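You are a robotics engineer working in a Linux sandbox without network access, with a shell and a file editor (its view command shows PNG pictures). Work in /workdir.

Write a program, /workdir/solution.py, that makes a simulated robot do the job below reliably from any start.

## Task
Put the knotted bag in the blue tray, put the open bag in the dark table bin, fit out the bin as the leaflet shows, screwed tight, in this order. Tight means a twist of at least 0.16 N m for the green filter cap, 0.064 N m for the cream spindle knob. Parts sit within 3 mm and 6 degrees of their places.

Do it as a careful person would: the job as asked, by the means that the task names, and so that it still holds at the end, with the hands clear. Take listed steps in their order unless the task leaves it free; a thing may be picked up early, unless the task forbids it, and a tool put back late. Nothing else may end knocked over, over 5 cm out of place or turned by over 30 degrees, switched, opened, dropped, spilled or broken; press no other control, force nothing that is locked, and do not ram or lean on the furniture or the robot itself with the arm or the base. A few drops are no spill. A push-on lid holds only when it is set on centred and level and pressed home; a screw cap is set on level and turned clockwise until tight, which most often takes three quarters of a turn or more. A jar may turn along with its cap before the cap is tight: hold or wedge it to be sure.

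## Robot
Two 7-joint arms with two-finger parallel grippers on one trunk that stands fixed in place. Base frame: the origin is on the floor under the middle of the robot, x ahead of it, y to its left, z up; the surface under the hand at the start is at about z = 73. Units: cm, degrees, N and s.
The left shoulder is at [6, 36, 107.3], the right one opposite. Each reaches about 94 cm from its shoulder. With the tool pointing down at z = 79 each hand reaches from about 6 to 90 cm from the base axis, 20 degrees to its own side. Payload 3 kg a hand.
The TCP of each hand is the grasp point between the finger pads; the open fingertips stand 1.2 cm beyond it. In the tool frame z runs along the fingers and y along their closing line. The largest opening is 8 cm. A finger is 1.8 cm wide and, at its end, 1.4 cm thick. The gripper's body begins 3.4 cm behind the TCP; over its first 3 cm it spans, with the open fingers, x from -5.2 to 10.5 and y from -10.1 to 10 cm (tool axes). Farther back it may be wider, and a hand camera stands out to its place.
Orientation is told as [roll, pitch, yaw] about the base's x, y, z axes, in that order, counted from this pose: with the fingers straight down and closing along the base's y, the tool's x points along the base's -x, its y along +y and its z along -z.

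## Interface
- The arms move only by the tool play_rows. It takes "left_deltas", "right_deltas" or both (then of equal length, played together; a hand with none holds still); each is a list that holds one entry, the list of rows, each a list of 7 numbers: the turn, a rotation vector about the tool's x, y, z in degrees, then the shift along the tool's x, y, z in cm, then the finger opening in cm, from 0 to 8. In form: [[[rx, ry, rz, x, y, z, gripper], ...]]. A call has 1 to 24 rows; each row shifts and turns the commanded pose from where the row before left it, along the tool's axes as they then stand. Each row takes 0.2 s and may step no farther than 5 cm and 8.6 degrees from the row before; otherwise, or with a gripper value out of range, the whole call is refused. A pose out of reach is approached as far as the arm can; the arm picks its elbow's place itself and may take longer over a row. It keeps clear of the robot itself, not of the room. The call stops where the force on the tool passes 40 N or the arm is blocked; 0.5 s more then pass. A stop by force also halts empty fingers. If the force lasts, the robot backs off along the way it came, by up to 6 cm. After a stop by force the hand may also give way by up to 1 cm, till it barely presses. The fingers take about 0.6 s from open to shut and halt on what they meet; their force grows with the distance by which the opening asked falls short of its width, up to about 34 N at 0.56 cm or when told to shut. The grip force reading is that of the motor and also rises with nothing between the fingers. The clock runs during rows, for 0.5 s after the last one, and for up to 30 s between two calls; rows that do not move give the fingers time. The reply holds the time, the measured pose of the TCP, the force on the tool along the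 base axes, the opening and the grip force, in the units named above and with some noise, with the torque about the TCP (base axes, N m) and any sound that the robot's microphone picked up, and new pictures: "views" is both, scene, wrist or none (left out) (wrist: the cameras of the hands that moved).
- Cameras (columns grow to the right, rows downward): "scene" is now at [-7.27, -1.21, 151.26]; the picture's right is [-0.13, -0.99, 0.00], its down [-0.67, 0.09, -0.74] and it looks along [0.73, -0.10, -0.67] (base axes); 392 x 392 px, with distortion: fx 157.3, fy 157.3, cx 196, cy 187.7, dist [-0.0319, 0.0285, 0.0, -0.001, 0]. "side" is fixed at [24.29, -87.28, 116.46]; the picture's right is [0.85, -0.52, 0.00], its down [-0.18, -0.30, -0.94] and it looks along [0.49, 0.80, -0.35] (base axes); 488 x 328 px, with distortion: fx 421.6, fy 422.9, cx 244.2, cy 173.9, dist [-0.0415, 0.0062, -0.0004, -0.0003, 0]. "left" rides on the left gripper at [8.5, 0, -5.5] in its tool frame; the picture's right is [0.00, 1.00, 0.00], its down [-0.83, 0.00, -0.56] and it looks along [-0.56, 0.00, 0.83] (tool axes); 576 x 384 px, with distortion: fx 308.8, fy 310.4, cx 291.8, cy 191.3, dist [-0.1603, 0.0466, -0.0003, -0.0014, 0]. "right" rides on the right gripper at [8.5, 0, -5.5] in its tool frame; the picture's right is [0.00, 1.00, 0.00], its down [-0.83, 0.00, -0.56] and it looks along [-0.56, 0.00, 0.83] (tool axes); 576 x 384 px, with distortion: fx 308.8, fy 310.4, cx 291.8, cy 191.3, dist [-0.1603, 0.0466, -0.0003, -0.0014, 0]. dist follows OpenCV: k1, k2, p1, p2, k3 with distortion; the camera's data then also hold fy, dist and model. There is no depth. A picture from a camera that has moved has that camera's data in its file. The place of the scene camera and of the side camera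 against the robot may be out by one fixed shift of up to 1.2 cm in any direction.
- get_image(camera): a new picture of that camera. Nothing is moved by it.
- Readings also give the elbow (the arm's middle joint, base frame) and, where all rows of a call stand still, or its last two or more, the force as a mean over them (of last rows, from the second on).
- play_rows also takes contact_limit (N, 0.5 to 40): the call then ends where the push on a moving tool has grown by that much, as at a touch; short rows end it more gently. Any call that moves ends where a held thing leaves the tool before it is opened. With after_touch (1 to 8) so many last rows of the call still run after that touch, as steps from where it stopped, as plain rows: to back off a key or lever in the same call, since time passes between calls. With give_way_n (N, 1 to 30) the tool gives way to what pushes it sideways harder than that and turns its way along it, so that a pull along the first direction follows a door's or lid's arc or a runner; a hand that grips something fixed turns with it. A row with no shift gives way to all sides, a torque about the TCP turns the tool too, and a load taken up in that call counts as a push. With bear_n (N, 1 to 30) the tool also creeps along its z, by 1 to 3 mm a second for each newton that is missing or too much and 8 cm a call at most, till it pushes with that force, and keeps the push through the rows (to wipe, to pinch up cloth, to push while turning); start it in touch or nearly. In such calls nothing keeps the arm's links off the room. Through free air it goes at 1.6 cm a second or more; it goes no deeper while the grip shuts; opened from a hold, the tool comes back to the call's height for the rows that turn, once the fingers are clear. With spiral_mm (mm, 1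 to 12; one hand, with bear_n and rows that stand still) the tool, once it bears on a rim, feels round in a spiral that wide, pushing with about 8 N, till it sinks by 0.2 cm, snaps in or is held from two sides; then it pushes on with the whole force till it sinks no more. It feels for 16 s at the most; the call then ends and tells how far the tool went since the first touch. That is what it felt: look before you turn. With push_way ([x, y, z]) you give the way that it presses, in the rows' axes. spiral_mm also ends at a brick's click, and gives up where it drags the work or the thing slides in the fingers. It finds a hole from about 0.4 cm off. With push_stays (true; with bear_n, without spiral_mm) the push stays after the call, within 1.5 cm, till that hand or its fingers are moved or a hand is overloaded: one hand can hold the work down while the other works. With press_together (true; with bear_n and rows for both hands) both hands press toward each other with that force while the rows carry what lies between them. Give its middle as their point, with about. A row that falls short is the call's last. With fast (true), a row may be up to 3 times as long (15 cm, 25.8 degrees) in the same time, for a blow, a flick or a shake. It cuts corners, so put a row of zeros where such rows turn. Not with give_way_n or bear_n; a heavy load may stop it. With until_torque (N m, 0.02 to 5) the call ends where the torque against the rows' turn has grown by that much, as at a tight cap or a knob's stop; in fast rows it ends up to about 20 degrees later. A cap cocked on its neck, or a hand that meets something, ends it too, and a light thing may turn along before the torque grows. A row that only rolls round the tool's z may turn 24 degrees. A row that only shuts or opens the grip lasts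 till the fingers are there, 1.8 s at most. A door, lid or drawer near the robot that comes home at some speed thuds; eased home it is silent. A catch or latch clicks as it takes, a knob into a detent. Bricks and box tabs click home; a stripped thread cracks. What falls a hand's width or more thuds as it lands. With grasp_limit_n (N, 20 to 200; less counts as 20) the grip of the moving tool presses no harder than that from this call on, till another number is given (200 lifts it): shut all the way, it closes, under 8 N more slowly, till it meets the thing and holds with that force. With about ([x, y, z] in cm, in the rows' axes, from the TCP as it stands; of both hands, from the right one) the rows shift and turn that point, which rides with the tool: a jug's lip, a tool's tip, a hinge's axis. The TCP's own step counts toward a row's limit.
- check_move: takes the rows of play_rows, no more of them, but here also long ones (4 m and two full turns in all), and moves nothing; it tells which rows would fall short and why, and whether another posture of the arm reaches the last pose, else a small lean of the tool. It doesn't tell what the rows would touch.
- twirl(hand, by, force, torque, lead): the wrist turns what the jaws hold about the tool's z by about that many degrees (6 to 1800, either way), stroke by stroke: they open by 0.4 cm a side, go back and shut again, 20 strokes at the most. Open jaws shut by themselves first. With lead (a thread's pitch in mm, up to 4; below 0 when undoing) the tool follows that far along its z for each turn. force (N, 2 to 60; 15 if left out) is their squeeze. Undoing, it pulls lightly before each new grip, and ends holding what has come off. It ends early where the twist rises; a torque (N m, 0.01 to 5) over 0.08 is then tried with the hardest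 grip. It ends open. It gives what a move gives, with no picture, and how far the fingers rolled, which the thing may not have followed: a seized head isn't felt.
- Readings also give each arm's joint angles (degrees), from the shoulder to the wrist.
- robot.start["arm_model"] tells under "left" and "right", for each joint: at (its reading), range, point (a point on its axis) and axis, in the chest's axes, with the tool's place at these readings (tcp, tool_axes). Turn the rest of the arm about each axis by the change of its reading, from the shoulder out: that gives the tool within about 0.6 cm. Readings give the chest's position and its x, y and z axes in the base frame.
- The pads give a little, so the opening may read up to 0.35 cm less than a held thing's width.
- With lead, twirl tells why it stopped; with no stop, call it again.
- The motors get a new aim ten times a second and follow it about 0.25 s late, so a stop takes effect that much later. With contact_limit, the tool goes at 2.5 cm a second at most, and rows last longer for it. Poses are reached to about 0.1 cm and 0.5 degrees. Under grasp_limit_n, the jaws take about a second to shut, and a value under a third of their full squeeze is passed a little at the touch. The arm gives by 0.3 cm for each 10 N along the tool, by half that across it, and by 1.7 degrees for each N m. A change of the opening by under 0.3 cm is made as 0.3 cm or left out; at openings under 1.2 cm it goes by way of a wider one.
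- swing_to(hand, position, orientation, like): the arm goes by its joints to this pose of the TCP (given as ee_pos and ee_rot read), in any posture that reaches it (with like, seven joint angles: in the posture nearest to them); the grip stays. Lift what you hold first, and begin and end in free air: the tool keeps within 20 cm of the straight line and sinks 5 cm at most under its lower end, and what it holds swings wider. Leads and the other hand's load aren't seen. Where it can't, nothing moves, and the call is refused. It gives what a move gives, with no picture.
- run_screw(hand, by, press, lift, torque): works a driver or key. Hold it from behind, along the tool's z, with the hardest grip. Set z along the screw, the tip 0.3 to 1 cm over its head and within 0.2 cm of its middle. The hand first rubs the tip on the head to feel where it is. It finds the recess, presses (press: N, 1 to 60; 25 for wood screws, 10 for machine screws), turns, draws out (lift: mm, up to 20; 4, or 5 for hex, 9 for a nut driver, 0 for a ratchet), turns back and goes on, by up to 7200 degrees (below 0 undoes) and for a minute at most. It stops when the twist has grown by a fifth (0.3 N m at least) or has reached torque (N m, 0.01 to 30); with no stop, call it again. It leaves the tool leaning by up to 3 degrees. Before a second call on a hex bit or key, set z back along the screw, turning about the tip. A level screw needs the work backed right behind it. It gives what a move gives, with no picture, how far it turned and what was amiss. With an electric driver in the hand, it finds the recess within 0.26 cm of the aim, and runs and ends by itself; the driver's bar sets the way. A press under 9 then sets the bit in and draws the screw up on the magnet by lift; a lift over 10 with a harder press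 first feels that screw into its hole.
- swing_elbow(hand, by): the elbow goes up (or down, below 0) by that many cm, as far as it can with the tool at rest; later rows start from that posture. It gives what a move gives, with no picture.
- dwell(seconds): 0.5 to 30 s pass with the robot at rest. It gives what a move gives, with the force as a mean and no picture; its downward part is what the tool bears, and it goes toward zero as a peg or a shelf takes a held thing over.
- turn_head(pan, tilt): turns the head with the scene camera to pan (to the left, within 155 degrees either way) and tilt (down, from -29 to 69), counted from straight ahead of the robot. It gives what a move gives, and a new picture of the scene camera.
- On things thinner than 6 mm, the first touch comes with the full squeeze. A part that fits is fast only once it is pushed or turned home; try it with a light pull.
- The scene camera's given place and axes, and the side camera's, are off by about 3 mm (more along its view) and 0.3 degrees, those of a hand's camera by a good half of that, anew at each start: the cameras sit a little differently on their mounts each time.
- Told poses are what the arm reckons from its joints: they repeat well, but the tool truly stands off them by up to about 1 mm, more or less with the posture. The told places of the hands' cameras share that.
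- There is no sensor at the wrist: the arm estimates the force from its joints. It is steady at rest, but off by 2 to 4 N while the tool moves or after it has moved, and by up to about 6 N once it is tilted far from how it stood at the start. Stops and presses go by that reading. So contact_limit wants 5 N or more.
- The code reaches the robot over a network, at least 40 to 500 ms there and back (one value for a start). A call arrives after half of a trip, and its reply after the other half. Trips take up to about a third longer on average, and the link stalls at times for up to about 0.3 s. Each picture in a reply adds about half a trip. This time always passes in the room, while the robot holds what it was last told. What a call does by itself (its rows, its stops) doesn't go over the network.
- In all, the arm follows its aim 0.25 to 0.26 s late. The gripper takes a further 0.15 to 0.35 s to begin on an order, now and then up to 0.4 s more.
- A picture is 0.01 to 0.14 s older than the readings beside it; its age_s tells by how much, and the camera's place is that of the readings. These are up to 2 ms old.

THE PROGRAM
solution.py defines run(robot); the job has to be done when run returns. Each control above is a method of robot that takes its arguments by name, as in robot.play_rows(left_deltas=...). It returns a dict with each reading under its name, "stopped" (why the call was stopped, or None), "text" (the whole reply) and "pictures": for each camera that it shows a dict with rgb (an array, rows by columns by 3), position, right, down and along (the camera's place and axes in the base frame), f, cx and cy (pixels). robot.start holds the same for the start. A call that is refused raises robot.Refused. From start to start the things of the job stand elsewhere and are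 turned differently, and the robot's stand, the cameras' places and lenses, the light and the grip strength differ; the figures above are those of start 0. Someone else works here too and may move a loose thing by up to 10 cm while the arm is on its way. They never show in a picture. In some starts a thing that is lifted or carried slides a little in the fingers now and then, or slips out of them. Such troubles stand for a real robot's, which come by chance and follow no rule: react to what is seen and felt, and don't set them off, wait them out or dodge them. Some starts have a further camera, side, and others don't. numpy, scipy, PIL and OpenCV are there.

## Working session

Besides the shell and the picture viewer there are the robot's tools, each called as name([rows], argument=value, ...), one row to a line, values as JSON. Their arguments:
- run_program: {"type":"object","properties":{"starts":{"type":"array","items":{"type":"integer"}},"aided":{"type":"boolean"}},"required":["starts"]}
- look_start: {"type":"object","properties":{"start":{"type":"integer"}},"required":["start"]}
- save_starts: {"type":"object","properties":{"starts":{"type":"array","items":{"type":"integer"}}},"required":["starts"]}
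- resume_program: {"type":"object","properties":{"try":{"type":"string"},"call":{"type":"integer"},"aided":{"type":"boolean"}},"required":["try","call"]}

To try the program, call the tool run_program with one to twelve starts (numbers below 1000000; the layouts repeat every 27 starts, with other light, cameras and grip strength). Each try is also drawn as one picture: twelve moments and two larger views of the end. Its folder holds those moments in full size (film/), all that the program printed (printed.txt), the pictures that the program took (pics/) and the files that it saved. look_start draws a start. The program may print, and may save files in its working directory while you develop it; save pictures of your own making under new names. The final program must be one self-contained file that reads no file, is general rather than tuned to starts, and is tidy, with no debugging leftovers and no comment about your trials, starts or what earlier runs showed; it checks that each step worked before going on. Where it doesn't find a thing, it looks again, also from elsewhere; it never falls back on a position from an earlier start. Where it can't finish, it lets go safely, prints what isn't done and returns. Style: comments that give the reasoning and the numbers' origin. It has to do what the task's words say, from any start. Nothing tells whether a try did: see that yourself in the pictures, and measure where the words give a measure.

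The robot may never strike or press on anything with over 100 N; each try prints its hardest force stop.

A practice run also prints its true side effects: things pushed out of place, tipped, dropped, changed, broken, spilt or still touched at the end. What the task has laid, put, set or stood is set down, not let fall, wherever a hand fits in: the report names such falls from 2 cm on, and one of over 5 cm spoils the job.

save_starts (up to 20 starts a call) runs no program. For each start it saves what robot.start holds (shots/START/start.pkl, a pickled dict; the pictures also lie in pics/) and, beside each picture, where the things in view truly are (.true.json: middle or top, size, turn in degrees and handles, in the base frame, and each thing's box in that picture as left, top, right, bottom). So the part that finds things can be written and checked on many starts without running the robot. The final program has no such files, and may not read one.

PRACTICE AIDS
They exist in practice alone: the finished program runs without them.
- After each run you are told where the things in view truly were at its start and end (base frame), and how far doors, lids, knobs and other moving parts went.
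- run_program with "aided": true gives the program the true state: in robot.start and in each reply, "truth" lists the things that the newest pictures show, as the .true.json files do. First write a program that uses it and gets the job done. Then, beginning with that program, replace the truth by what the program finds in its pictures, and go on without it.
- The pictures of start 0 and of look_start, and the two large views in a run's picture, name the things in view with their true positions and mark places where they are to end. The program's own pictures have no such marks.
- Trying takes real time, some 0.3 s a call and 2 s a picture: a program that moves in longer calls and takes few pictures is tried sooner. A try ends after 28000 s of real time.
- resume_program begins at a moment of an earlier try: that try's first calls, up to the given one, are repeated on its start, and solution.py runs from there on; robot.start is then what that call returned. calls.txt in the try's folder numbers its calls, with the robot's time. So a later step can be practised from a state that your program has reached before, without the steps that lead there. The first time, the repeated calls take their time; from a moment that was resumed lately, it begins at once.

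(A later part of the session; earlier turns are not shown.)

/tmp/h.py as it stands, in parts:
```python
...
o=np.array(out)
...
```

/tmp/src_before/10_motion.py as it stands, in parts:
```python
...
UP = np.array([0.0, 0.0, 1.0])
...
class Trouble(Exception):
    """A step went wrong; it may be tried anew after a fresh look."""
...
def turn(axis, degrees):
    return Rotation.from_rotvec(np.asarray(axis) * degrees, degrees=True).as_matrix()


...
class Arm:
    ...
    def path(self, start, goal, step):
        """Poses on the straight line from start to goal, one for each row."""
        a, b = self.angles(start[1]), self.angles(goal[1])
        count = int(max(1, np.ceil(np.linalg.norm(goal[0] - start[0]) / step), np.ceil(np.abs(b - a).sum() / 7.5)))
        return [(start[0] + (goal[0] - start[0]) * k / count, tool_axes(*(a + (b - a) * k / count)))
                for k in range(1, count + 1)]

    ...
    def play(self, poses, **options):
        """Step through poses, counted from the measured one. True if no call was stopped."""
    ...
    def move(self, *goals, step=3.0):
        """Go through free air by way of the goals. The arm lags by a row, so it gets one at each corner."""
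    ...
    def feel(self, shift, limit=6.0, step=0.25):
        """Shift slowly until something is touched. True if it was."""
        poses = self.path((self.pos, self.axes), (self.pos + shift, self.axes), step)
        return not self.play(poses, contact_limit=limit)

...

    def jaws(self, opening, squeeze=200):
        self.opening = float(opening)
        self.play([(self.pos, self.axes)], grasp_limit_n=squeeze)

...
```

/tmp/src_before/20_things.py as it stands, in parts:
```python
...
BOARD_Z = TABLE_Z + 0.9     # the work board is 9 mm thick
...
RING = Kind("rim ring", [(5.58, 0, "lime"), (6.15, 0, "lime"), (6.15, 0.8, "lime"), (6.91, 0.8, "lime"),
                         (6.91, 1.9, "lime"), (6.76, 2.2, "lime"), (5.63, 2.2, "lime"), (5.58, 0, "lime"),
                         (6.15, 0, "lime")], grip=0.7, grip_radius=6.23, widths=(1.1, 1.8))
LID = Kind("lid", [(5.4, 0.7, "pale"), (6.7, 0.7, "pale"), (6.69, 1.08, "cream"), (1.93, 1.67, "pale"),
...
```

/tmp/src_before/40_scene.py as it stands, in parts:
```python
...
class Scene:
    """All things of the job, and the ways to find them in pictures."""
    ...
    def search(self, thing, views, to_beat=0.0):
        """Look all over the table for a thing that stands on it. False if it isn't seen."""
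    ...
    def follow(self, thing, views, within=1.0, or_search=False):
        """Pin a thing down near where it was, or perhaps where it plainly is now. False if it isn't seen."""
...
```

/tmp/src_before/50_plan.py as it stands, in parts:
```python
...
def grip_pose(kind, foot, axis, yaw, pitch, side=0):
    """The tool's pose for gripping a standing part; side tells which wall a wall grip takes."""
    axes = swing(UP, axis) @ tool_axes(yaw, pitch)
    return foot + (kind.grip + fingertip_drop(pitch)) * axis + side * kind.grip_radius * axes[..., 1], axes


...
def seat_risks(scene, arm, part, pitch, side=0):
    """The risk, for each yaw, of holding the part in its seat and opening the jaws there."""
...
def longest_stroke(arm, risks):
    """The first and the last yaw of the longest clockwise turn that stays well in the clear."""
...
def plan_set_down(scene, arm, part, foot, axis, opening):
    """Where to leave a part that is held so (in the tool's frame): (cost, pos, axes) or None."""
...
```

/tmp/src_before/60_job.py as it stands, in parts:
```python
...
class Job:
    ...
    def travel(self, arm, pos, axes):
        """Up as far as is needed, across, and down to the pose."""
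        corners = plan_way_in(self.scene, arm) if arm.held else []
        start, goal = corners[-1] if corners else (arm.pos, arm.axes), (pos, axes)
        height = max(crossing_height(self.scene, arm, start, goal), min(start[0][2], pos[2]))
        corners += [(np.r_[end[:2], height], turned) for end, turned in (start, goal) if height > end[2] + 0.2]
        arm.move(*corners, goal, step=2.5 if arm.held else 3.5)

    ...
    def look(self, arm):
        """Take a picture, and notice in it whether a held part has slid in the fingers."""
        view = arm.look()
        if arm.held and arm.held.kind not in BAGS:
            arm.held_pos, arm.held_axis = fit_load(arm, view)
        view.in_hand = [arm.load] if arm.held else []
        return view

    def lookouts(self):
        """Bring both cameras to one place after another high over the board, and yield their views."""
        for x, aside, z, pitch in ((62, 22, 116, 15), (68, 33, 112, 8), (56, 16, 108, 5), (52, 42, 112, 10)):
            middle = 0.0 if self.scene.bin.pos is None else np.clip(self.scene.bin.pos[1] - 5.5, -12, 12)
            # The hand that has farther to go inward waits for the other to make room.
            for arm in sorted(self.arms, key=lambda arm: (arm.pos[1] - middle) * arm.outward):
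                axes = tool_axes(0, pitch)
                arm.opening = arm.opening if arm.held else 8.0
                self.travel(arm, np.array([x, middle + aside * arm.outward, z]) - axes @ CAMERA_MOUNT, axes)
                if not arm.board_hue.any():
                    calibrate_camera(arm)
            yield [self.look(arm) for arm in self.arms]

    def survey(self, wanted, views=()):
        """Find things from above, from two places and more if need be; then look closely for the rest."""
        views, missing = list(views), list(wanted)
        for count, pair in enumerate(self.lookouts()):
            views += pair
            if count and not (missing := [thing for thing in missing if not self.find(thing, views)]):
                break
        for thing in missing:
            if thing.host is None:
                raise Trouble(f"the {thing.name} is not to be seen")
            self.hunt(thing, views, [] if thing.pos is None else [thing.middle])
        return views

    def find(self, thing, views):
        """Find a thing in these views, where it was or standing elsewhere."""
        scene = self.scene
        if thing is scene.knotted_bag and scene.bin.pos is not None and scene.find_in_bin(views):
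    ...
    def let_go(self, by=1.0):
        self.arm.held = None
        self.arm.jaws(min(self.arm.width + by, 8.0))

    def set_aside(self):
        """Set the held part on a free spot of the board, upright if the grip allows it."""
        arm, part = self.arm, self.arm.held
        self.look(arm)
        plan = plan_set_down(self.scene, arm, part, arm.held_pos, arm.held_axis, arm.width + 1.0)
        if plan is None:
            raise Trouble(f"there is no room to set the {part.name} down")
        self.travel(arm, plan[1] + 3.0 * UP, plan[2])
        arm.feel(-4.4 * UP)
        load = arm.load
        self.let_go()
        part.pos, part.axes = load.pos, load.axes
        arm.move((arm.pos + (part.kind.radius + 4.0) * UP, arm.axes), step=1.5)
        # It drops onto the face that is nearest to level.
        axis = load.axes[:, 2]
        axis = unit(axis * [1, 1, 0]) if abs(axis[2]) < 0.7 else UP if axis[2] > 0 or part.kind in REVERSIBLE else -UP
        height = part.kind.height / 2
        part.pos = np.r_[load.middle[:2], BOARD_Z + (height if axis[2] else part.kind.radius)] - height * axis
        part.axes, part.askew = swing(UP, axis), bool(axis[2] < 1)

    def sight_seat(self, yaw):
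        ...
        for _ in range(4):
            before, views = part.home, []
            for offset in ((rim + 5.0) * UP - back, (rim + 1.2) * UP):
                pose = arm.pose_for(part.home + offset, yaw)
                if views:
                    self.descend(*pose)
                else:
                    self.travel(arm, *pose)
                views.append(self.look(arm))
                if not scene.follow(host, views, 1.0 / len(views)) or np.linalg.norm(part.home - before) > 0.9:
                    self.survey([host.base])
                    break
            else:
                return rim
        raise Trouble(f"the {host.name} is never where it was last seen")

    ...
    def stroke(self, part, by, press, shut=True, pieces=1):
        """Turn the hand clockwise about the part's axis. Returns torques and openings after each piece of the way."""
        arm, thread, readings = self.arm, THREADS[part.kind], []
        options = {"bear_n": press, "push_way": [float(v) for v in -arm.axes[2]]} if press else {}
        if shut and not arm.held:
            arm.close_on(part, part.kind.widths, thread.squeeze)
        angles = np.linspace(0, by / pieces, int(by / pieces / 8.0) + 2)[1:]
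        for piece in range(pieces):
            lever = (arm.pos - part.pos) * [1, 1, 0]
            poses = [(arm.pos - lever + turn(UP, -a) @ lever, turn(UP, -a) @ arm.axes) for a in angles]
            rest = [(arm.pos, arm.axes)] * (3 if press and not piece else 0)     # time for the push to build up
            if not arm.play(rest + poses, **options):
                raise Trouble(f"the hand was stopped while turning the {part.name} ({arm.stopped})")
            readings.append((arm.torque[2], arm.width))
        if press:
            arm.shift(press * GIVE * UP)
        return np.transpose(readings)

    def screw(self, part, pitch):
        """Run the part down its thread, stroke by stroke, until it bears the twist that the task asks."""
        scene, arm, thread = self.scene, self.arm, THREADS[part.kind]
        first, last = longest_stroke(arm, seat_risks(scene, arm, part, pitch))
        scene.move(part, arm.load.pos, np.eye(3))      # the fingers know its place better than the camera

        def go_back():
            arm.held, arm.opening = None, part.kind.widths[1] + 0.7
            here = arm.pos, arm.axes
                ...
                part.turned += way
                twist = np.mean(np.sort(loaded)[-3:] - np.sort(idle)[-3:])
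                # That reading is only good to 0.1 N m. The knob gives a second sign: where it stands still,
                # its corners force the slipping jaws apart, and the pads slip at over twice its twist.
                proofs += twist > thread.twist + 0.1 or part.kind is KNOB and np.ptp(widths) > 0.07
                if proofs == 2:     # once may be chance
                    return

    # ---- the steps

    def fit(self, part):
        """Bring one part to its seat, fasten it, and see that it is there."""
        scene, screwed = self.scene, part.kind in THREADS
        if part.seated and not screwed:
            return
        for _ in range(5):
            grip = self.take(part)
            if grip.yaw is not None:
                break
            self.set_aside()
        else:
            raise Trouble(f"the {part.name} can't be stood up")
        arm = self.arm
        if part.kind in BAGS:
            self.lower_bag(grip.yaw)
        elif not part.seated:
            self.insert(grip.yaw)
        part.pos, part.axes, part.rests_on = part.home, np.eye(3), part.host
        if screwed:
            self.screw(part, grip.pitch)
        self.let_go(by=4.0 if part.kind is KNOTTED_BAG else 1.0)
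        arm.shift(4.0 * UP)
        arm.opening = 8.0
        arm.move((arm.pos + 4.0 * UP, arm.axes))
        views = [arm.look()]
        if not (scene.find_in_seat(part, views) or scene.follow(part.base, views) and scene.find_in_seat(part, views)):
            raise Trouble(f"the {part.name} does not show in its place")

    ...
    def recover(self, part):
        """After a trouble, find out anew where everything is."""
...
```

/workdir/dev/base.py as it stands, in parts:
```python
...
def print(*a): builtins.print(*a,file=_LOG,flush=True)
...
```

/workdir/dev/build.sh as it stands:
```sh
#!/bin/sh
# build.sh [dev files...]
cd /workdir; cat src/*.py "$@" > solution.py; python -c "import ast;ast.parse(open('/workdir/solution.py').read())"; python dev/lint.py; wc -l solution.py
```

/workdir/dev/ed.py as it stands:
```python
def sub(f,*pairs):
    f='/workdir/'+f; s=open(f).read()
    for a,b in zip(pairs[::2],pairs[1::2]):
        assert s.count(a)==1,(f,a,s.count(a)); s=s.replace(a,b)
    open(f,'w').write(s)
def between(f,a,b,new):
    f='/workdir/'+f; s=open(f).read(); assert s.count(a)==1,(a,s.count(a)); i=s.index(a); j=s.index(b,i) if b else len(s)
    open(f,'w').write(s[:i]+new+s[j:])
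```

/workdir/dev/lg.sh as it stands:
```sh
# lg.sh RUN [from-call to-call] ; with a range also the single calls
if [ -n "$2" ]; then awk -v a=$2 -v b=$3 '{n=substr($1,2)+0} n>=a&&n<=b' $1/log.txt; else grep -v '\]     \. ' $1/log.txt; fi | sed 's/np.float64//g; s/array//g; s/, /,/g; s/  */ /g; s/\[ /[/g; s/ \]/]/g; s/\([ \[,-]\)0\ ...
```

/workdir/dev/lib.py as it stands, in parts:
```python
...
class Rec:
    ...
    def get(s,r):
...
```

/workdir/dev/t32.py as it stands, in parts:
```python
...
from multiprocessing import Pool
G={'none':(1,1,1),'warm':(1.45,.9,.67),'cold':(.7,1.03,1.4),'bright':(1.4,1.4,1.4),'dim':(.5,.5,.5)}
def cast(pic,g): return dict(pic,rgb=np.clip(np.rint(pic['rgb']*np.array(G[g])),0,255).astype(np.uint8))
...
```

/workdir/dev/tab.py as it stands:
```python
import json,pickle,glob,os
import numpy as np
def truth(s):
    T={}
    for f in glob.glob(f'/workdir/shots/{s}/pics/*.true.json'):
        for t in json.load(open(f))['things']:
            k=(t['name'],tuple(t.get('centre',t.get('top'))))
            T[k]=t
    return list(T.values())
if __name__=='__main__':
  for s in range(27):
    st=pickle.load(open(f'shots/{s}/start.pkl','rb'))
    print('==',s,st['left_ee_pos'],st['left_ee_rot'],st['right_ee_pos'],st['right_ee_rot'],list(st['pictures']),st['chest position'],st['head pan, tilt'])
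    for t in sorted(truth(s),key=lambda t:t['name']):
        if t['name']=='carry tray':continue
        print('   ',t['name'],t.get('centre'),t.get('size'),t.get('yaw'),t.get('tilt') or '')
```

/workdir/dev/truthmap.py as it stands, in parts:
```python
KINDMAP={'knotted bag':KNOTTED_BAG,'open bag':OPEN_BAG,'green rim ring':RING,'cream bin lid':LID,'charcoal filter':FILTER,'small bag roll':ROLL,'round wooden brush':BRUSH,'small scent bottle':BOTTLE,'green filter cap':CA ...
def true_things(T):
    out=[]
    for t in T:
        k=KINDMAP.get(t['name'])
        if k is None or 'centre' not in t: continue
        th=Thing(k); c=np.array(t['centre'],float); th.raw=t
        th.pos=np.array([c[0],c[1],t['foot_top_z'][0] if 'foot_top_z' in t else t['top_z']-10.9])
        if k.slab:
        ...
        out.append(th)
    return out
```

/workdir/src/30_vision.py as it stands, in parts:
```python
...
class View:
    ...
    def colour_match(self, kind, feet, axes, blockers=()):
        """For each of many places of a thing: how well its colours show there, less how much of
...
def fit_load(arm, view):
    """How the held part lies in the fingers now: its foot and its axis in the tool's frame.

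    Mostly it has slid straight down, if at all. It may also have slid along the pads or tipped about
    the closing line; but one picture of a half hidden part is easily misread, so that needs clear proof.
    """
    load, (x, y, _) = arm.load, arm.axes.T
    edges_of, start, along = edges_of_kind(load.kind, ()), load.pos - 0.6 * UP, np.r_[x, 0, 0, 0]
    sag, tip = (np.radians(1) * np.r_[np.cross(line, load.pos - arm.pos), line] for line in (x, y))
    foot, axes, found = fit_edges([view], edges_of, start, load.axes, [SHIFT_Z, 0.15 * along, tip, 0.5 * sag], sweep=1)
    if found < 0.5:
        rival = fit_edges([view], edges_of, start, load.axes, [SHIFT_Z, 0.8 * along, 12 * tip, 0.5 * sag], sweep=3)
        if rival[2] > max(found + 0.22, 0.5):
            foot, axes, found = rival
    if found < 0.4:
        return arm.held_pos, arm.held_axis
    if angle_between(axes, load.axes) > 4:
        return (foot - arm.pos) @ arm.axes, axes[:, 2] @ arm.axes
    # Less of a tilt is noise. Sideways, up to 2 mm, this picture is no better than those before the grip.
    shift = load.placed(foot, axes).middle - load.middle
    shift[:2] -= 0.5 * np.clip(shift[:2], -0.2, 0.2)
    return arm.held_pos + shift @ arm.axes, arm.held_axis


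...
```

save_starts(starts=[260,261,262,263,264,265,266,267,268,269,270,271,272,273,274,275,276,277,278,279])

```text
shots/260: start.pkl, pics/000_scene.true.json, pics/000_right.true.json, pics/000_left.true.json, pics/000_side.true.json
shots/261: start.pkl, pics/000_scene.true.json, pics/000_right.true.json, pics/000_left.true.json, pics/000_side.true.json
shots/262: start.pkl, pics/000_scene.true.json, pics/000_right.true.json, pics/000_left.true.json, pics/000_side.true.json
shots/263: start.pkl, pics/000_scene.true.json, pics/000_right.true.json, pics/000_left.true.json, pics/000_side.true.json
shots/264: start.pkl, pics/000_scene.true.json, pics/000_right.true.json, pics/000_left.true.json, pics/000_side.true.json
shots/265: start.pkl, pics/000_scene.true.json, pics/000_right.true.json, pics/000_left.true.json, pics/000_side.true.json
shots/266: start.pkl, pics/000_scene.true.json, pics/000_right.true.json, pics/000_left.true.json, pics/000_side.true.json
shots/267: start.pkl, pics/000_scene.true.json, pics/000_right.true.json, pics/000_left.true.json, pics/000_side.true.json
shots/268: start.pkl, pics/000_scene.true.json, pics/000_right.true.json, pics/000_left.true.json, pics/000_side.true.json
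shots/269: start.pkl, pics/000_scene.true.json, pics/000_right.true.json, pics/000_left.true.json, pics/000_side.true.json
shots/270: start.pkl, pics/000_scene.true.json, pics/000_right.true.json, pics/000_left.true.json, pics/000_side.true.json
shots/271: start.pkl, pics/000_scene.true.json, pics/000_right.true.json, pics/000_left.true.json, pics/000_side.true.json
shots/272: start.pkl, pics/000_scene.true.json, pics/000_right.true.json, pics/000_left.true.json, pics/000_side.true.json
shots/273: start.pkl, pics/000_scene.true.json, pics/000_right.true.json, pics/000_left.true.json, pics/000_side.true.json
shots/274: start.pkl, pics/000_scene.true.json, pics/000_right.true.json, pics/000_left.true.json, pics/000_side.true.json
shots/275: start.pkl, pics/000_scene.true.json, pics/000_right.true.json, pics/000_left.true.json, pics/000_side.true.json
shots/276: start.pkl, pics/000_scene.true.json, pics/000_right.true.json, pics/000_left.true.json, pics/000_side.true.json
shots/277: start.pkl, pics/000_scene.true.json, pics/000_right.true.json, pics/000_left.true.json, pics/000_side.true.json
shots/278: start.pkl, pics/000_scene.true.json, pics/000_right.true.json, pics/000_left.true.json, pics/000_side.true.json
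shots/279: start.pkl, pics/000_scene.true.json, pics/000_right.true.json, pics/000_left.true.json, pics/000_side.true.json
```

save_starts(starts=[280,281,282,283,284,285,286,287,288,289,290,291,292,293,294,295,296,297,298,299])

```text
shots/280: start.pkl, pics/000_scene.true.json, pics/000_right.true.json, pics/000_left.true.json, pics/000_side.true.json
shots/281: start.pkl, pics/000_scene.true.json, pics/000_right.true.json, pics/000_left.true.json, pics/000_side.true.json
shots/282: start.pkl, pics/000_scene.true.json, pics/000_right.true.json, pics/000_left.true.json, pics/000_side.true.json
shots/283: start.pkl, pics/000_scene.true.json, pics/000_right.true.json, pics/000_left.true.json, pics/000_side.true.json
shots/284: start.pkl, pics/000_scene.true.json, pics/000_right.true.json, pics/000_left.true.json, pics/000_side.true.json
shots/285: start.pkl, pics/000_scene.true.json, pics/000_right.true.json, pics/000_left.true.json, pics/000_side.true.json
shots/286: start.pkl, pics/000_scene.true.json, pics/000_right.true.json, pics/000_left.true.json, pics/000_side.true.json
shots/287: start.pkl, pics/000_scene.true.json, pics/000_right.true.json, pics/000_left.true.json, pics/000_side.true.json
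shots/288: start.pkl, pics/000_scene.true.json, pics/000_right.true.json, pics/000_left.true.json, pics/000_side.true.json
shots/289: start.pkl, pics/000_scene.true.json, pics/000_right.true.json, pics/000_left.true.json, pics/000_side.true.json
shots/290: start.pkl, pics/000_scene.true.json, pics/000_right.true.json, pics/000_left.true.json, pics/000_side.true.json
shots/291: start.pkl, pics/000_scene.true.json, pics/000_right.true.json, pics/000_left.true.json, pics/000_side.true.json
shots/292: start.pkl, pics/000_scene.true.json, pics/000_right.true.json, pics/000_left.true.json, pics/000_side.true.json
shots/293: start.pkl, pics/000_scene.true.json, pics/000_right.true.json, pics/000_left.true.json, pics/000_side.true.json
shots/294: start.pkl, pics/000_scene.true.json, pics/000_right.true.json, pics/000_left.true.json, pics/000_side.true.json
shots/295: start.pkl, pics/000_scene.true.json, pics/000_right.true.json, pics/000_left.true.json, pics/000_side.true.json
shots/296: start.pkl, pics/000_scene.true.json, pics/000_right.true.json, pics/000_left.true.json, pics/000_side.true.json
shots/297: start.pkl, pics/000_scene.true.json, pics/000_right.true.json, pics/000_left.true.json, pics/000_side.true.json
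shots/298: start.pkl, pics/000_scene.true.json, pics/000_right.true.json, pics/000_left.true.json, pics/000_side.true.json
shots/299: start.pkl, pics/000_scene.true.json, pics/000_right.true.json, pics/000_left.true.json, pics/000_side.true.json
```

```bash
cd /workdir && cat >> /tmp/h.py <<'EOF'
print('by G'); print(o[np.argsort(o[:,5])[[0,1,2,-4,-3,-2,-1]]][:,:7]); print('by off-line'); k=o[:,3]+.55*o[:,2]; print(o[np.argsort(k)[[0,1,-2,-1]]][:,:7])
EOF
python /tmp/h.py | cut -c1-75 | tail -24; cd dev; cat > /tmp/q.py <<'EOF'
exec(open('/workdir/dev/lib.py').read())
R=Rec('022_start17'); views=[R.get(r)[4] for r in R.rec[2:6]]; sc=Scene()
for t in sc.things[:2]: print(sc.search(t,views),t.pos)
print([r['scene'][1][1] for r in R.rec[5:12]])
EOF
python /tmp/q.py; grep "tray" ../runs/022_start17/log.txt | head -8 | cut -c1-170
```

```text
wood hue min/max [-0.62  0.32] [-0.12  0.62]
[[187.     1.    -0.42   0.35 198.99 128.61  87.86  -0.62   0.62 188.42  98
 [187.     0.     0.01   0.1  141.07 142.25 127.52    nan    nan    nan    
[[187.     1.    -0.42   0.35 198.99 128.61  87.86  -0.62   0.62 188.42  98
 [265.     0.    -0.08   0.15 133.36 123.87 105.03    nan    nan    nan    
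 [263.     1.    -0.07   0.14 146.4  135.75 117.2   -0.28   0.4  141.19 105
 [ 19.     1.    -0.07   0.14 131.08 121.16 105.21  -0.26   0.4  148.32 113
 [  3.     1.     0.08   0.07 122.28 132.73 123.66  -0.12   0.34 121.33 106
 [288.     1.     0.08   0.05 137.   149.79 141.37  -0.13   0.32 124.74 109
 [214.     0.     0.08   0.05 136.   148.6  140.22    nan    nan    nan    
 [205.     0.     0.08   0.04 143.04 155.52 148.61    nan    nan    nan    
by G
[[210.     1.     0.06   0.06 100.64 106.62  98.97]
 [  0.     1.    -0.03   0.11 108.79 106.92  95.  ]
 [200.     1.    -0.02   0.12 110.14 107.46  94.33]
 [237.     1.     0.02   0.07 169.23 174.26 162.4 ]
 [ 18.     0.     0.03   0.07 172.24 176.91 164.18]
 [246.     0.    -0.02   0.11 183.8  180.41 161.36]
 [260.     1.     0.03   0.09 196.34 205.95 186.85]]
by off-line
[[220.     1.    -0.02   0.06 119.23 117.   110.52]
 [226.     1.    -0.01   0.07 169.   167.88 155.42]
 [233.     0.     0.03   0.12 116.44 120.22 106.98]
 [269.     1.     0.     0.13 135.47 136.15 118.73]]
True [73.09 -6.46 73.94]
True [65.56 22.11 73.98]
[None, array([60.56, 25.11, 73.98]), array([60.56, 25.11, 73.98]), array([60.56, 25.11, 73.98]), array([60.56, 25.11, 73.98]), array([60.56, 25.11, 73.98]), array([60.56, 25.11, 73.98])]
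[10 21s]   fit tray 4 merit 0.49 edges 0.65 [65.58 22.11 73.99] d [0.58 0.11 0.09] ERR [-0.02 -0.09  0.09] tilt 0
[10 21s]   fit tray 4 merit 0.51 edges 0.67 [65.56 22.11 73.98] d [0.56 0.11 0.08] ERR [-0.04 -0.09  0.08] tilt 0
[10 21s]   fit tray 4 merit -0.12 edges 0.31 [65.05 23.74 73.9 ] d [ 0.05 -0.26  0.  ] ERR [-0.55  1.54  0.  ] tilt 0
[10 21s]  search tray True () 0.4s
[20 62s]   fit tray 1 merit -0.70 edges 0.31 [60.44 24.19 73.98] d [-0.13 -0.92  0.  ] ERR [-5.16  1.99  0.08] tilt 0
[28 76s]   fit tray 4 merit -0.11 edges 0.41 [61.44 24.48 73.97] d [ 0.87 -0.63 -0.01] ERR [-4.16  2.28  0.07] tilt 0
[28 76s]   fit tray 4 merit 0.79 edges 0.88 [65.55 22.1  73.93] d [0.55 0.1  0.03] ERR [-0.05 -0.1   0.03] tilt 0
[28 76s]   fit tray 4 merit 0.79 edges 0.88 [65.55 22.1  73.93] d [0.55 0.1  0.03] ERR [-0.05 -0.1   0.03] tilt 0
```

```bash
cd /workdir && cat > /tmp/e.py <<'EOF'
exec(open('/workdir/dev/ed.py').read())
between('src/30_vision.py', "            # Where a channel is clipped", "            self._likeness[colour] =", """            # A channel that is clipped may truly be some 15 % brighter.
            red, green, blue = np.moveaxis(np.float32(0.15) * (self.image > 248), 2, 0)
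            under = low - self.tones - np.dstack([green, green, green])
            over = self.tones - high - np.dstack([0 * green, red, blue])
            excess = np.maximum(np.maximum(under, over), 0) / np.float32([0.08, 0.02, 0.03])
""")
EOF
python /tmp/e.py; cd dev; sed -i "s/'bright':(1.4,1.4,1.4)/'bright':(1.4,1.4,1.4),'b2':(1.25,1.25,1.25)/" t32.py; timeout 570 python t32.py warm cold bright b2; python - <<'EOF'
from lib import *
for run in ('022_start18','022_start4'):
    R=Rec(run); print([np.median(r['pic']['rgb'][150:250,200:400].reshape(-1,3),axis=0) for r in R.rec[2:6]])
EOF
```

```text
warm [('start14', ['spindle knob missed']), ('start17', ['tray WRONG']), ('start18', ['spindle knob missed']), ('_start4', ['spindle knob missed', 'spindle knob missed'])]
    {'bag roll': '0.73/0.90', 'bin': '0.44/0.72', 'brush': '0.79/0.82', 'filter': '0.34/0.62', 'knotted bag': '0.70/0.73', 'lid': '0.58/0.70', 'open bag': '0.83/0.88', 'rim ring': '0.72/0.85', 'scent bottle': '0.76/0.84', 'spindle knob': '0.77/0.85', 'tray': '0.43/0.83'}
cold [('start17', ['tray WRONG']), ('start18', ['spindle knob missed']), ('_start4', ['spindle knob missed', 'spindle knob missed'])]
    {'bag roll': '0.73/0.90', 'bin': '0.33/0.62', 'brush': '0.79/0.81', 'filter': '0.30/0.41', 'knotted bag': '0.70/0.73', 'lid': '0.68/0.69', 'open bag': '0.77/0.84', 'rim ring': '0.68/0.75', 'scent bottle': '0.76/0.84', 'spindle knob': '0.75/0.81', 'tray': '0.43/0.80'}
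bright [('start17', ['tray WRONG'])]
    {'bag roll': '0.74/0.89', 'bin': '0.44/0.70', 'brush': '0.80/0.82', 'filter': '0.46/0.72', 'knotted bag': '0.71/0.72', 'lid': '0.70/0.72', 'open bag': '0.82/0.88', 'rim ring': '0.75/0.80', 'scent bottle': '0.79/0.86', 'spindle knob': '0.76/0.83', 'tray': '0.42/0.80'}
b2 [('start17', ['tray WRONG'])]
    {'bag roll': '0.74/0.90', 'bin': '0.44/0.73', 'brush': '0.81/0.81', 'filter': '0.46/0.71', 'knotted bag': '0.70/0.74', 'lid': '0.70/0.72', 'open bag': '0.77/0.87', 'rim ring': '0.77/0.84', 'scent bottle': '0.78/0.85', 'spindle knob': '0.76/0.83', 'tray': '0.42/0.80'}
[array([127., 130., 120.]), array([173., 179., 166.]), array([150., 148., 132.]), array([188., 193., 179.])]
[array([156., 158., 145.]), array([178., 188., 169.]), array([144., 151., 128.]), array([169., 176., 160.])]
```

```bash
cd /workdir && cat > /tmp/e.py <<'EOF'
exec(open('/workdir/dev/ed.py').read())
between('src/30_vision.py', "            # A channel that is clipped", "            excess = np.max", """            # A clipped channel may truly be brighter: red or blue much so under a colour cast, white a little.
            red, green, blue = np.moveaxis(np.float32(self.image > 248), 2, 0)
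            under = low - self.tones - 0.15 * green[..., None]
            over = self.tones - high - (0.45 - 0.3 * green[..., None]) * np.dstack([0 * green, red, blue])
""")

# ---- a ring that hangs
sub('src/30_vision.py', """    if found < 0.4:
        return arm.held_pos, arm.held_axis
""", """    if found < 0.4 and load.kind is RING:
        # Held by its wall, it may have swung down. It is then seen edge on, so only its colour tells.
        hang = turn(x, 90.0 * np.sign(arm.held_pos[1]))
        poses = (load.pos, load.axes), (arm.pos + hang @ (load.pos - arm.pos) - 1.3 * UP, hang @ load.axes)
        level, hanging = (view.colour_match(RING, pos[None], turned)[0][0] for pos, turned in poses)
        if load.tilt < 45 and hanging > level + 0.3:
            (foot, axes), found = poses[1], 1.0
    if found < 0.4:
        return arm.held_pos, arm.held_axis
""")
sub('src/20_things.py', "grip=0.7, grip_radius=6.23", "grip=0.55, grip_radius=6.23")
sub('src/60_job.py', """                views.append(self.look(arm))
                if not scene.follow(host""", """                views.append(self.look(arm))
                if arm.load.tilt > 60:
                    raise Trouble(f"the {part.name} has swung down in the fingers")
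                if not scene.follow(host""",
"""        self.look(arm)
        plan = plan_set_down(self.scene, arm, part, arm.held_pos, arm.held_axis, arm.width + 1.0)
        if plan is None:
            raise Trouble(f"there is no room to set the {part.name} down")
        self.travel(arm, plan[1] + 3.0 * UP, plan[2])
        arm.feel(-4.4 * UP)
        load = arm.load
""", """        self.look(arm)
        # A ring that hangs from the pinch is stood on its far edge and lowered about that.
        side = -round(arm.held_axis[1]) * (part.kind is RING)
        hold = (np.array([0.0, side * RING.grip_radius, 2.2]), -UP) if side else (arm.held_pos, arm.held_axis)
        plan = plan_set_down(self.scene, arm, part, *hold, arm.width + 1.0)
        if plan is None:
            raise Trouble(f"there is no room to set the {part.name} down")
        _, pos, axes = plan
        across = 2 * RING.radius * side * axes[:, 1]
        arc = [(pos + across - turn(axes[:, 0], side * angle) @ across, axes) for angle in range(90, -1, -5)]
        self.travel(arm, arc[0][0] + 3.0 * UP, axes)
        arm.feel(-5.0 * UP)
        if side:
            arm.held = None     # it may leave the fingertips on the way
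            arm.play(arc, contact_limit=15.0)
            arm.held, (arm.held_pos, arm.held_axis) = part, hold
        load = arm.load
""")
EOF
python /tmp/e.py
cat > dev/res.py <<'EOF'


# ======== development only: go on from a resumed moment, the scene taken from a table
def _resume(robot, side, mount, hue, binxy, places, seated, held=None):
    job = Job(robot); sc = job.scene
    for a, m, h in zip(job.arms, mount, hue): a.mount, a.board_hue = CAMERA_MOUNT + m, np.array(h)
    job.arm = job.arms[side == 'right']
    sc.bin.pos = np.r_[binxy, BOARD_Z]; sc.tray.pos = sc.bin.pos + [-7.5, 28.7, 0]
    for i, p in enumerate(sc.parts):
        if i < seated: p.pos, p.rests_on = p.home, p.host
        elif places[i - seated]: p.pos = np.r_[places[i - seated], BOARD_Z]
    return job
EOF
cat > /tmp/r.py <<'EOF'
def _run(robot):
    job = _resume(robot, 'left', ([-.15, .08, .1], [-.04, -.07, -.13]), ([.03, .09], [.06, .09]), (73.1, 3.5),
                  [None, (85.1, 16.3), (56.4, -9.6), (62.6, -28), (68.5, -19.1), (74.7, -31.2), (61.5, -21.7), (83.3, -40.4), (62.7, -40.9), (74.6, -36)], 2)
    arm, ring = job.arm, job.scene.ring; _S['step'] = 2; ring.last_seen = np.array([83.6, 31.7, 75])
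    arm.held, arm.held_pos, arm.held_axis, arm.held_width, arm.opening = ring, np.array([0, -6.23, 1.7]), -UP, 1.1, 0.0
    job.look(arm); print(arm.load.tilt, arm.load.middle)
    job.recover(ring)
    print(ring.pos, ring.tilt)
    job.fit(ring)
    raise SystemExit
EOF
grep -n "arm_model" src/*.py; python - <<'EOF'
import pickle
st=pickle.load(open('/workdir/shots/0/start.pkl','rb')); print({s:{'point':[st['arm_model'][s]['point'][0]]} for s in('left','right')})
EOF
```

```text
src/10_motion.py:6:WRIST_BACK, WRIST_ASIDE = 20.7, 8.8         # wrist centre from the TCP (arm_model)
src/10_motion.py:55:        self.shoulder = np.add(start["chest position"], start["arm_model"][side]["point"][0])
{'left': {'point': [[6.0, 36.0, 0.0]]}, 'right': {'point': [[6.0, -36.0, 0.0]]}}
```

```bash
cd /workdir && cat > /tmp/e.py <<'EOF'
exec(open('/workdir/dev/ed.py').read())
between('src/60_job.py', "    def set_aside(self):", "        load = arm.load\n        self.let_go()", '''    def touch_down(self, foot, axis, offset=0.0, reach=1.4):
        """Bring the held part down on a free spot, chosen for that foot and axis in the tool's frame."""
        arm = self.arm
        plan = plan_set_down(self.scene, arm, arm.held, foot, axis, arm.width + 1.0)
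        if plan is None:
            raise Trouble(f"there is no room to set the {arm.held.name} down")
        self.travel(arm, plan[1] + offset + 3.0 * UP, plan[2])
        arm.feel(-(3.0 + reach) * UP)

    def lay_flat(self):
        """Stand a ring that hangs from the pinch on its far edge, and lower the pinch about that edge."""
        arm, ring, side = self.arm, self.arm.held, np.sign(self.arm.held_axis[1])
        flat = np.array([0.0, side * RING.grip_radius, RING.height]), -UP
        pos, axes = self.free_spot(*flat)
        across = 2 * RING.radius * side * axes[:, 1]
        self.travel(arm, pos + across + (2 * RING.radius + 2.0) * UP, axes)
        arm.feel(-6.0 * UP)
        arm.held = None     # it may leave the fingertips on the way, and then falls the right way up
        arm.play([(pos + (1 - np.cos(angle)) * across + np.sin(angle) * (arm.pos - pos) * UP, axes)
                  for angle in np.radians(np.arange(85, -1, -5))], contact_limit=15.0)
        arm.held, (arm.held_pos, arm.held_axis) = ring, flat

    def set_aside(self):
        """Set the held part on a free spot of the board, upright if the grip allows it."""
        arm, part = self.arm, self.arm.held
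        self.look(arm)
        if part.kind is RING and abs(arm.held_axis[1]) > 0.7:
            self.lay_flat()
        else:
            pos, axes = self.free_spot(arm.held_pos, arm.held_axis)
            self.travel(arm, pos + 3.0 * UP, axes)
            arm.feel(-4.4 * UP)
''')
between('src/60_job.py', "    def touch_down(", "    def lay_flat(", '''    def free_spot(self, foot, axis):
        """The tool's pose for leaving the held part on the board, given its foot and axis in the tool's frame."""
        arm = self.arm
        plan = plan_set_down(self.scene, arm, arm.held, foot, axis, arm.width + 1.0)
        if plan is None:
            raise Trouble(f"there is no room to set the {arm.held.name} down")
        return plan[1:]

''')
sub('dev/res.py', "    job = Job(robot);", "    robot.start.setdefault('arm_model', {'left': {'point': [[6.0, 36.0, 0.0]]}, 'right': {'point': [[6.0, -36.0, 0.0]]}})\n    job = Job(robot);")
EOF
python /tmp/e.py; sh dev/build.sh dev/hook.py dev/res.py /tmp/r.py; cd dev; (timeout 900 python t32.py warm cold bright > /tmp/t32.txt 2>&1 &)
```

```text
1810 solution.py
```

resume_program(try="025_start181", call=50, aided=true)

```text
start 181: the program ran to its end; ended at 183 s after 46 calls; force stops 0; side effects: none; picture: runs/035_start181/film.png
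truly, at the start (base frame, cm): knotted bag middle [73.1, 3.5, 83.8], turned -90.0 degrees; carry tray top [65.6, 32.2, 74.3], turned -90.0 degrees; open bag middle [65.6, 18.0, 78.6]; green rim ring middle [83.6, 31.7, 75.0], turned -90.0 degrees; cream bin lid middle [85.1, 16.3, 75.7], turned -90.0 degrees; charcoal filter middle [56.4, -9.6, 75.0], turned -94.0 degrees; small bag roll middle [68.5, -19.1, 77.0], turned -18.0 degrees; small bag roll middle [74.7, -31.2, 77.0], turned 177.0 degrees; round wooden brush middle [62.7, -40.9, 77.7], turned -15.0 degrees; small scent bottle middle [74.6, -36.0, 78.8], turned -90.0 degrees; green filter cap middle [62.6, -28.0, 75.2], turned -90.0 degrees; cream spindle knob middle [61.5, -21.7, 74.8], turned 165.0 degrees; cream spindle knob middle [83.3, -40.4, 74.8], turned -92.0 degrees; dark table bin middle [73.1, -2.0, 81.2], turned -90.0 degrees; blue tray middle [65.6, 32.2, 75.6], turned -90.0 degrees; beige work board middle [74.1, -1.5, 73.4], turned -90.0 degrees
truly, at the end (base frame, cm): knotted bag middle [65.6, 32.4, 82.6], turned -90.0 degrees; carry tray top [65.6, 32.2, 74.3], turned -90.0 degrees; open bag middle [72.4, 2.5, 80.2]; dark table bin top [73.1, 3.5, 75.5], turned -90.0 degrees; green rim ring middle [73.0, 3.4, 88.8], turned -86.0 degrees; cream bin lid middle [85.4, 16.0, 75.7], turned -89.0 degrees; charcoal filter middle [56.4, -9.6, 75.0], turned -94.0 degrees; small bag roll middle [68.5, -19.1, 77.0], turned -18.0 degrees; small bag roll middle [74.7, -31.2, 77.0], turned 177.0 degrees; round wooden brush middle [62.7, -40.9, 77.7], turned -15.0 degrees; small scent bottle middle [74.6, -36.0, 78.8], turned -90.0 degrees; green filter cap middle [62.6, -28.0, 75.2], turned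 -90.0 degrees; cream spindle knob middle [61.5, -21.7, 74.8], turned 165.0 degrees; cream spindle knob middle [83.3, -40.4, 74.8], turned -92.0 degrees; dark table bin middle [73.1, -2.0, 81.2], turned -90.0 degrees; beige work board middle [74.1, -1.5, 73.4], turned -90.0 degrees
90.19999970015905 [72.44 10.41 87.61]
[83.62 36.4  73.97] 0.7752957442986508
CRASH
```

```bash
cd /workdir && W=170 sh dev/lg.sh runs/035_start181 2 8 | grep -v "views=wrist"; grep -i "make_out\|TROUBLE" runs/035_start181/log.txt | cut -c1-120; cat /tmp/t32.txt | grep -v "{"; grep "torques spindle" runs/024_start144/log.txt | sed 's/np.float64//g' | cut -c1-140 | head -8
```

```text
[2 104s] held rim ring d [. . .] tilt .0 TRUE d [-1.37 -.95 7.72] 93
[3 109s] SLIDE rim ring [.09 -.24 .39] pitch .0 tilt 90 at [81.6 22.8 84.] Fz -.1
[3 109s] . l 18 [80.25 22.53 91.94] [-.3 . -9.5] F [1. .6 -.1] T [-.12,.17,-.01] w 1.3
[4 112s] SLIDE rim ring [.24 .12 -.08] pitch .0 tilt 92 at [81.4 23. 81.5] Fz 1.1
[4 112s] . l 24 [80.26 22.55 89.36] [-.1 . -9.9] F [. -1.1 1.1] T [.23,.17,.0] w 1.3 contact=6.0 TOUCH
[5 116s] . l 18 [81.62 29.02 88.56] [-.5 -.7 -9.9] F [.8 -1. 1.6] T [-.1,.15,.08] w 1.35 contact=15.0 TOUCH
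[5 116s] leave 
[6 117s] . l 1 [81.62 29.03 88.56] [-.5 -.7 -9.9] F [.8 -.7 .5] T [.0,.14,.08] w 2.34 grasp_l=200
[7 119s] . l 8 [81.66 28.99 99.42] [-.5 -.7 -9.9] F [1.2 -1.1 -1.3] T [.07,.21,.02] w 2.34
[7 119s] survey
[8 121s] . l 6 [68.77 20.03 108.47] [.1 14.7 .] F [.3 1.7 .7] T [.01,.1,.0] w 8.01
[15 129s]  make_out rim ring 4 (np.float64(0.74), array([83.66, 36.41, 73.89]), array([-0.02, -0.02,  1.  ])) (np.float6
[20 143s]  make_out rim ring 2 [83.64 36.39 74.99] (np.float64(0.66), array([83.62, 36.4 , 73.97]), array([-0.01, -0.  ,
warm [('start17', ['tray WRONG'])]
cold [('start17', ['tray WRONG']), ('_start4', ['spindle knob missed'])]
bright [('start17', ['tray WRONG'])]
[469 1110s]   torques spindle knob 2145.0 [(-0.18), (-0.18), (0.09), (-0.16), (0.0), (-0.16)]
[477 1124s]   torques spindle knob 2145.0 [(-0.12), (-0.11), (0.05), (0.08), (0.26), (0.18)]
[623 1481s]   torques spindle knob 2145.0 [(-0.17), (-0.3), (-0.09), (-0.31), (-0.32), (0.01)]
[631 1493s]   torques spindle knob 2145.0 [(-0.05), (-0.11), (-0.23), (-0.2), (0.03), (-0.05)]
```

```bash
cd /workdir && cat > /tmp/e.py <<'EOF'
exec(open('/workdir/dev/ed.py').read())
between('src/60_job.py', "        arm.play([(pos + (1 - np.cos(angle))", "        arm.held, (arm.held_pos, arm.held_axis) = ring", '''        rise = arm.pos[2] - pos[2]
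        for angle in np.radians(np.arange(75, -1, -15)):
            arm.feel((pos + (1 - np.cos(angle)) * across - arm.pos) * [1, 1, 0], limit=12.0, step=0.5)
            arm.feel((pos + rise * np.sin(angle) - arm.pos) * UP, step=0.5)
''')
sub('src/60_job.py', "        across = 2 * RING.radius * side * axes[:, 1]\n        self.travel(arm, pos + across + (2 * RING.radius + 2.0) * UP, axes)",
 "        length = 2 * RING.radius + 1.0      # from the TCP to the far edge\n        across = length * side * axes[:, 1]\n        self.travel(arm, pos + across + (length + 1.0) * UP, axes)")
between('src/60_job.py', "    def screw(self", "    # ---- the steps", '''    def work_loose(self, cap):
        """Free the fingers from the cap. Wrung hard, it can cling to one pad and lift the lid off with it."""
        arm = self.arm
        pos, axes = arm.pos, arm.axes
        above = np.r_[pos[:2], cap.pos[2] + CAP.height + 2.0]
        for press, lean in ((15.0, 9.0), (20.0, -9.0), (25.0, 9.0), (29.0, -9.0), (29.0, 9.0)):
            self.let_go()
            arm.move((above, axes), step=1.0)
            arm.jaws(CAP.widths[0] - 0.5)
            if arm.width < CAP.widths[0]:
                return
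            # Rocking about the closing line under a push peels the pad off.
            arm.feel(pos - above - UP, limit=12.0)
            self.let_go()
            rock = [(arm.pos, turn(axes[:, 1], lean * share) @ axes) for share in np.sin(np.linspace(0, np.pi, 13))]
            arm.play(rock[:1] * 3 + rock, **arm.pressing(press))
        raise Trouble(f"the {cap.name} clings to a finger")

    def screw(self, part, pitch):
        """Run the part down its thread, stroke by stroke. True once it bears the twist that the task asks."""
        scene, arm, thread = self.scene, self.arm, THREADS[part.kind]
        first, last = longest_stroke(arm, seat_risks(scene, arm, part, pitch))
        scene.move(part, arm.load.pos, np.eye(3))      # the fingers know its place better than the camera

        def go_back():
            arm.held, arm.opening = None, part.kind.widths[1] + 0.7
            here = arm.pos, arm.axes
            arm.play([here] + arm.path(here, grip_pose(part.kind, part.home, UP, first, pitch), 1.0))

        proofs = 0
        for count in itertools.count(1):
            if first <= last or part.turned > thread.length + 720:
                part.turned = 0.0
                return False
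            go_back()
            if count % 8 == 0:
                # Short strokes can walk the loose bin along the pads, and the faster the farther it is off.
                fit = scene.fit(part, [arm.look()], part.home, np.eye(3), 0.7)
                if fit.edges > 0.5 and np.linalg.norm(fit.pos - part.home) > 0.15:
                    scene.move(part, part.pos + fit.pos - part.home, np.eye(3))
                    go_back()
            # A light push starts the thread.
            self.stroke(part, first - last, thread.press if part.kind is CAP or part.turned < 120 else 0.0)
            part.turned += first - last
            if part.turned > thread.length:
                # The torque reading has an offset that changes with the posture, so the same slow turn
                # is made with open and with shut jaws. The pads slip over the part in jerks; the peaks count.
                way = min(first - last, 30.0)
                go_back()
                idle, _ = self.stroke(part, way, 0.0, shut=False, pieces=6)
                go_back()
                loaded, widths = self.stroke(part, way, thread.press * (part.kind is CAP), pieces=6)
                part.turned += way
                excess = np.mean(np.sort(loaded)[-3:] - np.sort(idle)[-3:]) - thread.twist
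                # That reading is only good to 0.1 N m. The knob gives a second sign: where it stands still,
                # its corners force the slipping jaws apart, and the pads slip at over twice its twist.
                proofs += excess > 0.1 or part.kind is KNOB and np.ptp(widths) > 0.07
                if proofs == 2 or excess > 0.2:     # one faint sign may be chance
                    return True

''')
sub('src/60_job.py', """        options = {"bear_n": press, "push_way": [float(v) for v in -arm.axes[2]]} if press else {}
""", """        options = arm.pressing(press)
""", """            self.screw(part, grip.pitch)
""", """            tight = self.screw(part, grip.pitch)
            if part.kind is CAP:
                self.work_loose(part)
            if not tight:
                raise Trouble(f"the {part.name} does not get tight")
""")
sub('src/10_motion.py', """    def jaws(self""", '''    def pressing(self, force):
        """The options for play that keep the hand pushing down with that force, if any."""
        return {"bear_n": force, "push_way": [float(v) for v in -self.axes[2]]} if force else {}

    def jaws(self''')
EOF
python /tmp/e.py; sh dev/build.sh dev/hook.py dev/res.py /tmp/r.py; cp /tmp/r.py dev/r_ring.py
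```

```text
1839 solution.py
```

resume_program(try="025_start181", call=50, aided=true)

```text
start 181: the program ran to its end; ended at 182 s after 41 calls; force stops 0; side effects: none; picture: runs/036_start181/film.png
truly, at the start (base frame, cm): knotted bag middle [73.1, 3.5, 83.8], turned -90.0 degrees; carry tray top [65.6, 32.2, 74.3], turned -90.0 degrees; open bag middle [65.6, 18.0, 78.6]; green rim ring middle [83.6, 31.7, 75.0], turned -90.0 degrees; cream bin lid middle [85.1, 16.3, 75.7], turned -90.0 degrees; charcoal filter middle [56.4, -9.6, 75.0], turned -94.0 degrees; small bag roll middle [68.5, -19.1, 77.0], turned -18.0 degrees; small bag roll middle [74.7, -31.2, 77.0], turned 177.0 degrees; round wooden brush middle [62.7, -40.9, 77.7], turned -15.0 degrees; small scent bottle middle [74.6, -36.0, 78.8], turned -90.0 degrees; green filter cap middle [62.6, -28.0, 75.2], turned -90.0 degrees; cream spindle knob middle [61.5, -21.7, 74.8], turned 165.0 degrees; cream spindle knob middle [83.3, -40.4, 74.8], turned -92.0 degrees; dark table bin middle [73.1, -2.0, 81.2], turned -90.0 degrees; blue tray middle [65.6, 32.2, 75.6], turned -90.0 degrees; beige work board middle [74.1, -1.5, 73.4], turned -90.0 degrees
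truly, at the end (base frame, cm): knotted bag middle [65.6, 32.4, 82.6], turned -90.0 degrees; carry tray top [65.6, 32.2, 74.3], turned -90.0 degrees; dark table bin top [73.1, 3.5, 75.5], turned -90.0 degrees; green rim ring middle [82.6, 37.0, 80.9], turned -10.0 degrees; cream bin lid middle [85.1, 16.3, 75.7], turned -90.0 degrees; charcoal filter middle [56.4, -9.6, 75.0], turned -94.0 degrees; small bag roll middle [68.5, -19.1, 77.0], turned -18.0 degrees; small bag roll middle [74.7, -31.2, 77.0], turned 177.0 degrees; round wooden brush middle [62.7, -40.9, 77.7], turned -15.0 degrees; small scent bottle middle [74.6, -36.0, 78.8], turned -90.0 degrees; green filter cap middle [62.6, -28.0, 75.2], turned -90.0 degrees; cream spindle knob middle [61.5, -21.7, 74.8], turned 165.0 degrees; cream spindle knob middle [83.3, -40.4, 74.8], turned -92.0 degrees; blue tray middle [65.6, 32.2, 75.6], turned -90.0 degrees; dark table bin middle [73.1, -2.0, 81.2], turned -90.0 degrees; beige work board middle [74.1, -1.5, 73.4], turned -90.0 degrees
90.19999970015905 [72.44 10.41 87.61]
CRASH
```

```bash
cd /workdir && R=$(ls -d runs/*_start181 | tail -1); W=130 sh dev/lg.sh $R 4 18 | sed 's/ T \[.*\] w/ w/; s/pitch.*tilt/tilt/' | grep -v "views=wrist"; grep -i "TROUBLE" $R/log.txt
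cat > dev/r_cap.py <<'EOF'
def _run(robot):
    job = _resume(robot, 'right', ([0, 0, 0], [0, 0, 0]), ([0, .11], [.1, .05]), (73.2, 3.55),
                  [(57.5, -17.3), (75.6, -28), (86.4, -14.7), (68.6, -28), (64.6, -36), (74, -33.6)], 6)
    arm, cap = job.arm, job.scene.parts[5]; _S['step'] = 5; cap.turned = 600; cap.pos = cap.home
    arm.held, arm.held_pos, arm.held_axis, arm.held_width, arm.opening = cap, np.array([0, 0, 1.7]), -UP, 4.5, 0.0
    job.work_loose(cap)
    raise SystemExit
EOF
sh dev/build.sh dev/hook.py dev/res.py dev/r_cap.py
```

```text
[4 112s] . l 24 [80.1 21.56 89.56] [-.4 .1 -9.6] F [-.3 -.8 .9] w 1.33 contact=6.0 TOUCH
[5 114s] . l 8 [80.72 25.31 89.5] [-.4 . -9.6] F [.9 .6 -1.2] w 1.33 contact=12.0
[6 115s] . l 1 [80.71 25.31 89.13] [-.4 . -9.6] F [1.3 -.4 -1.] w 1.33 contact=6.0
[7 117s] . l 8 [81.38 28.83 89.11] [-.4 . -9.6] F [.7 -1.5 -2.] w 1.33 contact=12.0
[8 118s] . l 3 [81.39 28.86 88.48] [-.4 . -9.6] F [2. -.3 -.9] w 1.33 contact=6.0 TOUCH
[9 120s] . l 7 [81.88 31.87 88.5] [-.4 . -9.6] F [.8 -.8 -.3] w 1.33 contact=12.0
[10 121s] . l 6 [81.9 31.86 88.51] [-.4 .1 -9.6] F [.4 -.2 1.] w 1.33 contact=6.0 TOUCH
[11 123s] . l 5 [82.34 34.24 88.5] [-.4 .1 -9.6] F [.4 -.9 .3] w 1.33 contact=12.0
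[12 124s] . l 12 [82.35 34.22 88.51] [-.4 .1 -9.6] F [.1 -.5 -.3] w 1.33 contact=6.0 TOUCH
[13 125s] . l 3 [82.62 35.57 88.48] [-.4 . -9.6] F [.2 -.5 -.5] w 1.33 contact=12.0
[14 126s] . l 18 [82.64 35.61 88.48] [-.4 . -9.6] F [.6 -.5 -.3] w 1.33 contact=6.0 TOUCH
[15 127s] . l 2 [82.63 36.11 88.5] [-.4 . -9.7] F [1.1 -2.2 -.9] w 1.33 contact=12.0
[16 128s] . l 24 [82.64 36.16 88.51] [-.4 .1 -9.6] F [1. -1.7 -1.2] w 1.33 contact=6.0 TOUCH
[16 128s] leave 
[17 129s] . l 1 [82.64 36.16 88.51] [-.4 .1 -9.6] F [1.4 -2. -1.3] w 2.31 grasp_l=200
[18 131s] . l 8 [82.64 36.1 99.34] [-.4 .1 -9.6] F [1.5 -.3 -.9] w 2.31
[18 131s] survey
[41 182s] TROUBLE the rim ring is not to be seen
    raise Trouble(f"the {part.name} is not to be seen")
<run_path>.Trouble: the rim ring is not to be seen
1836 solution.py
```

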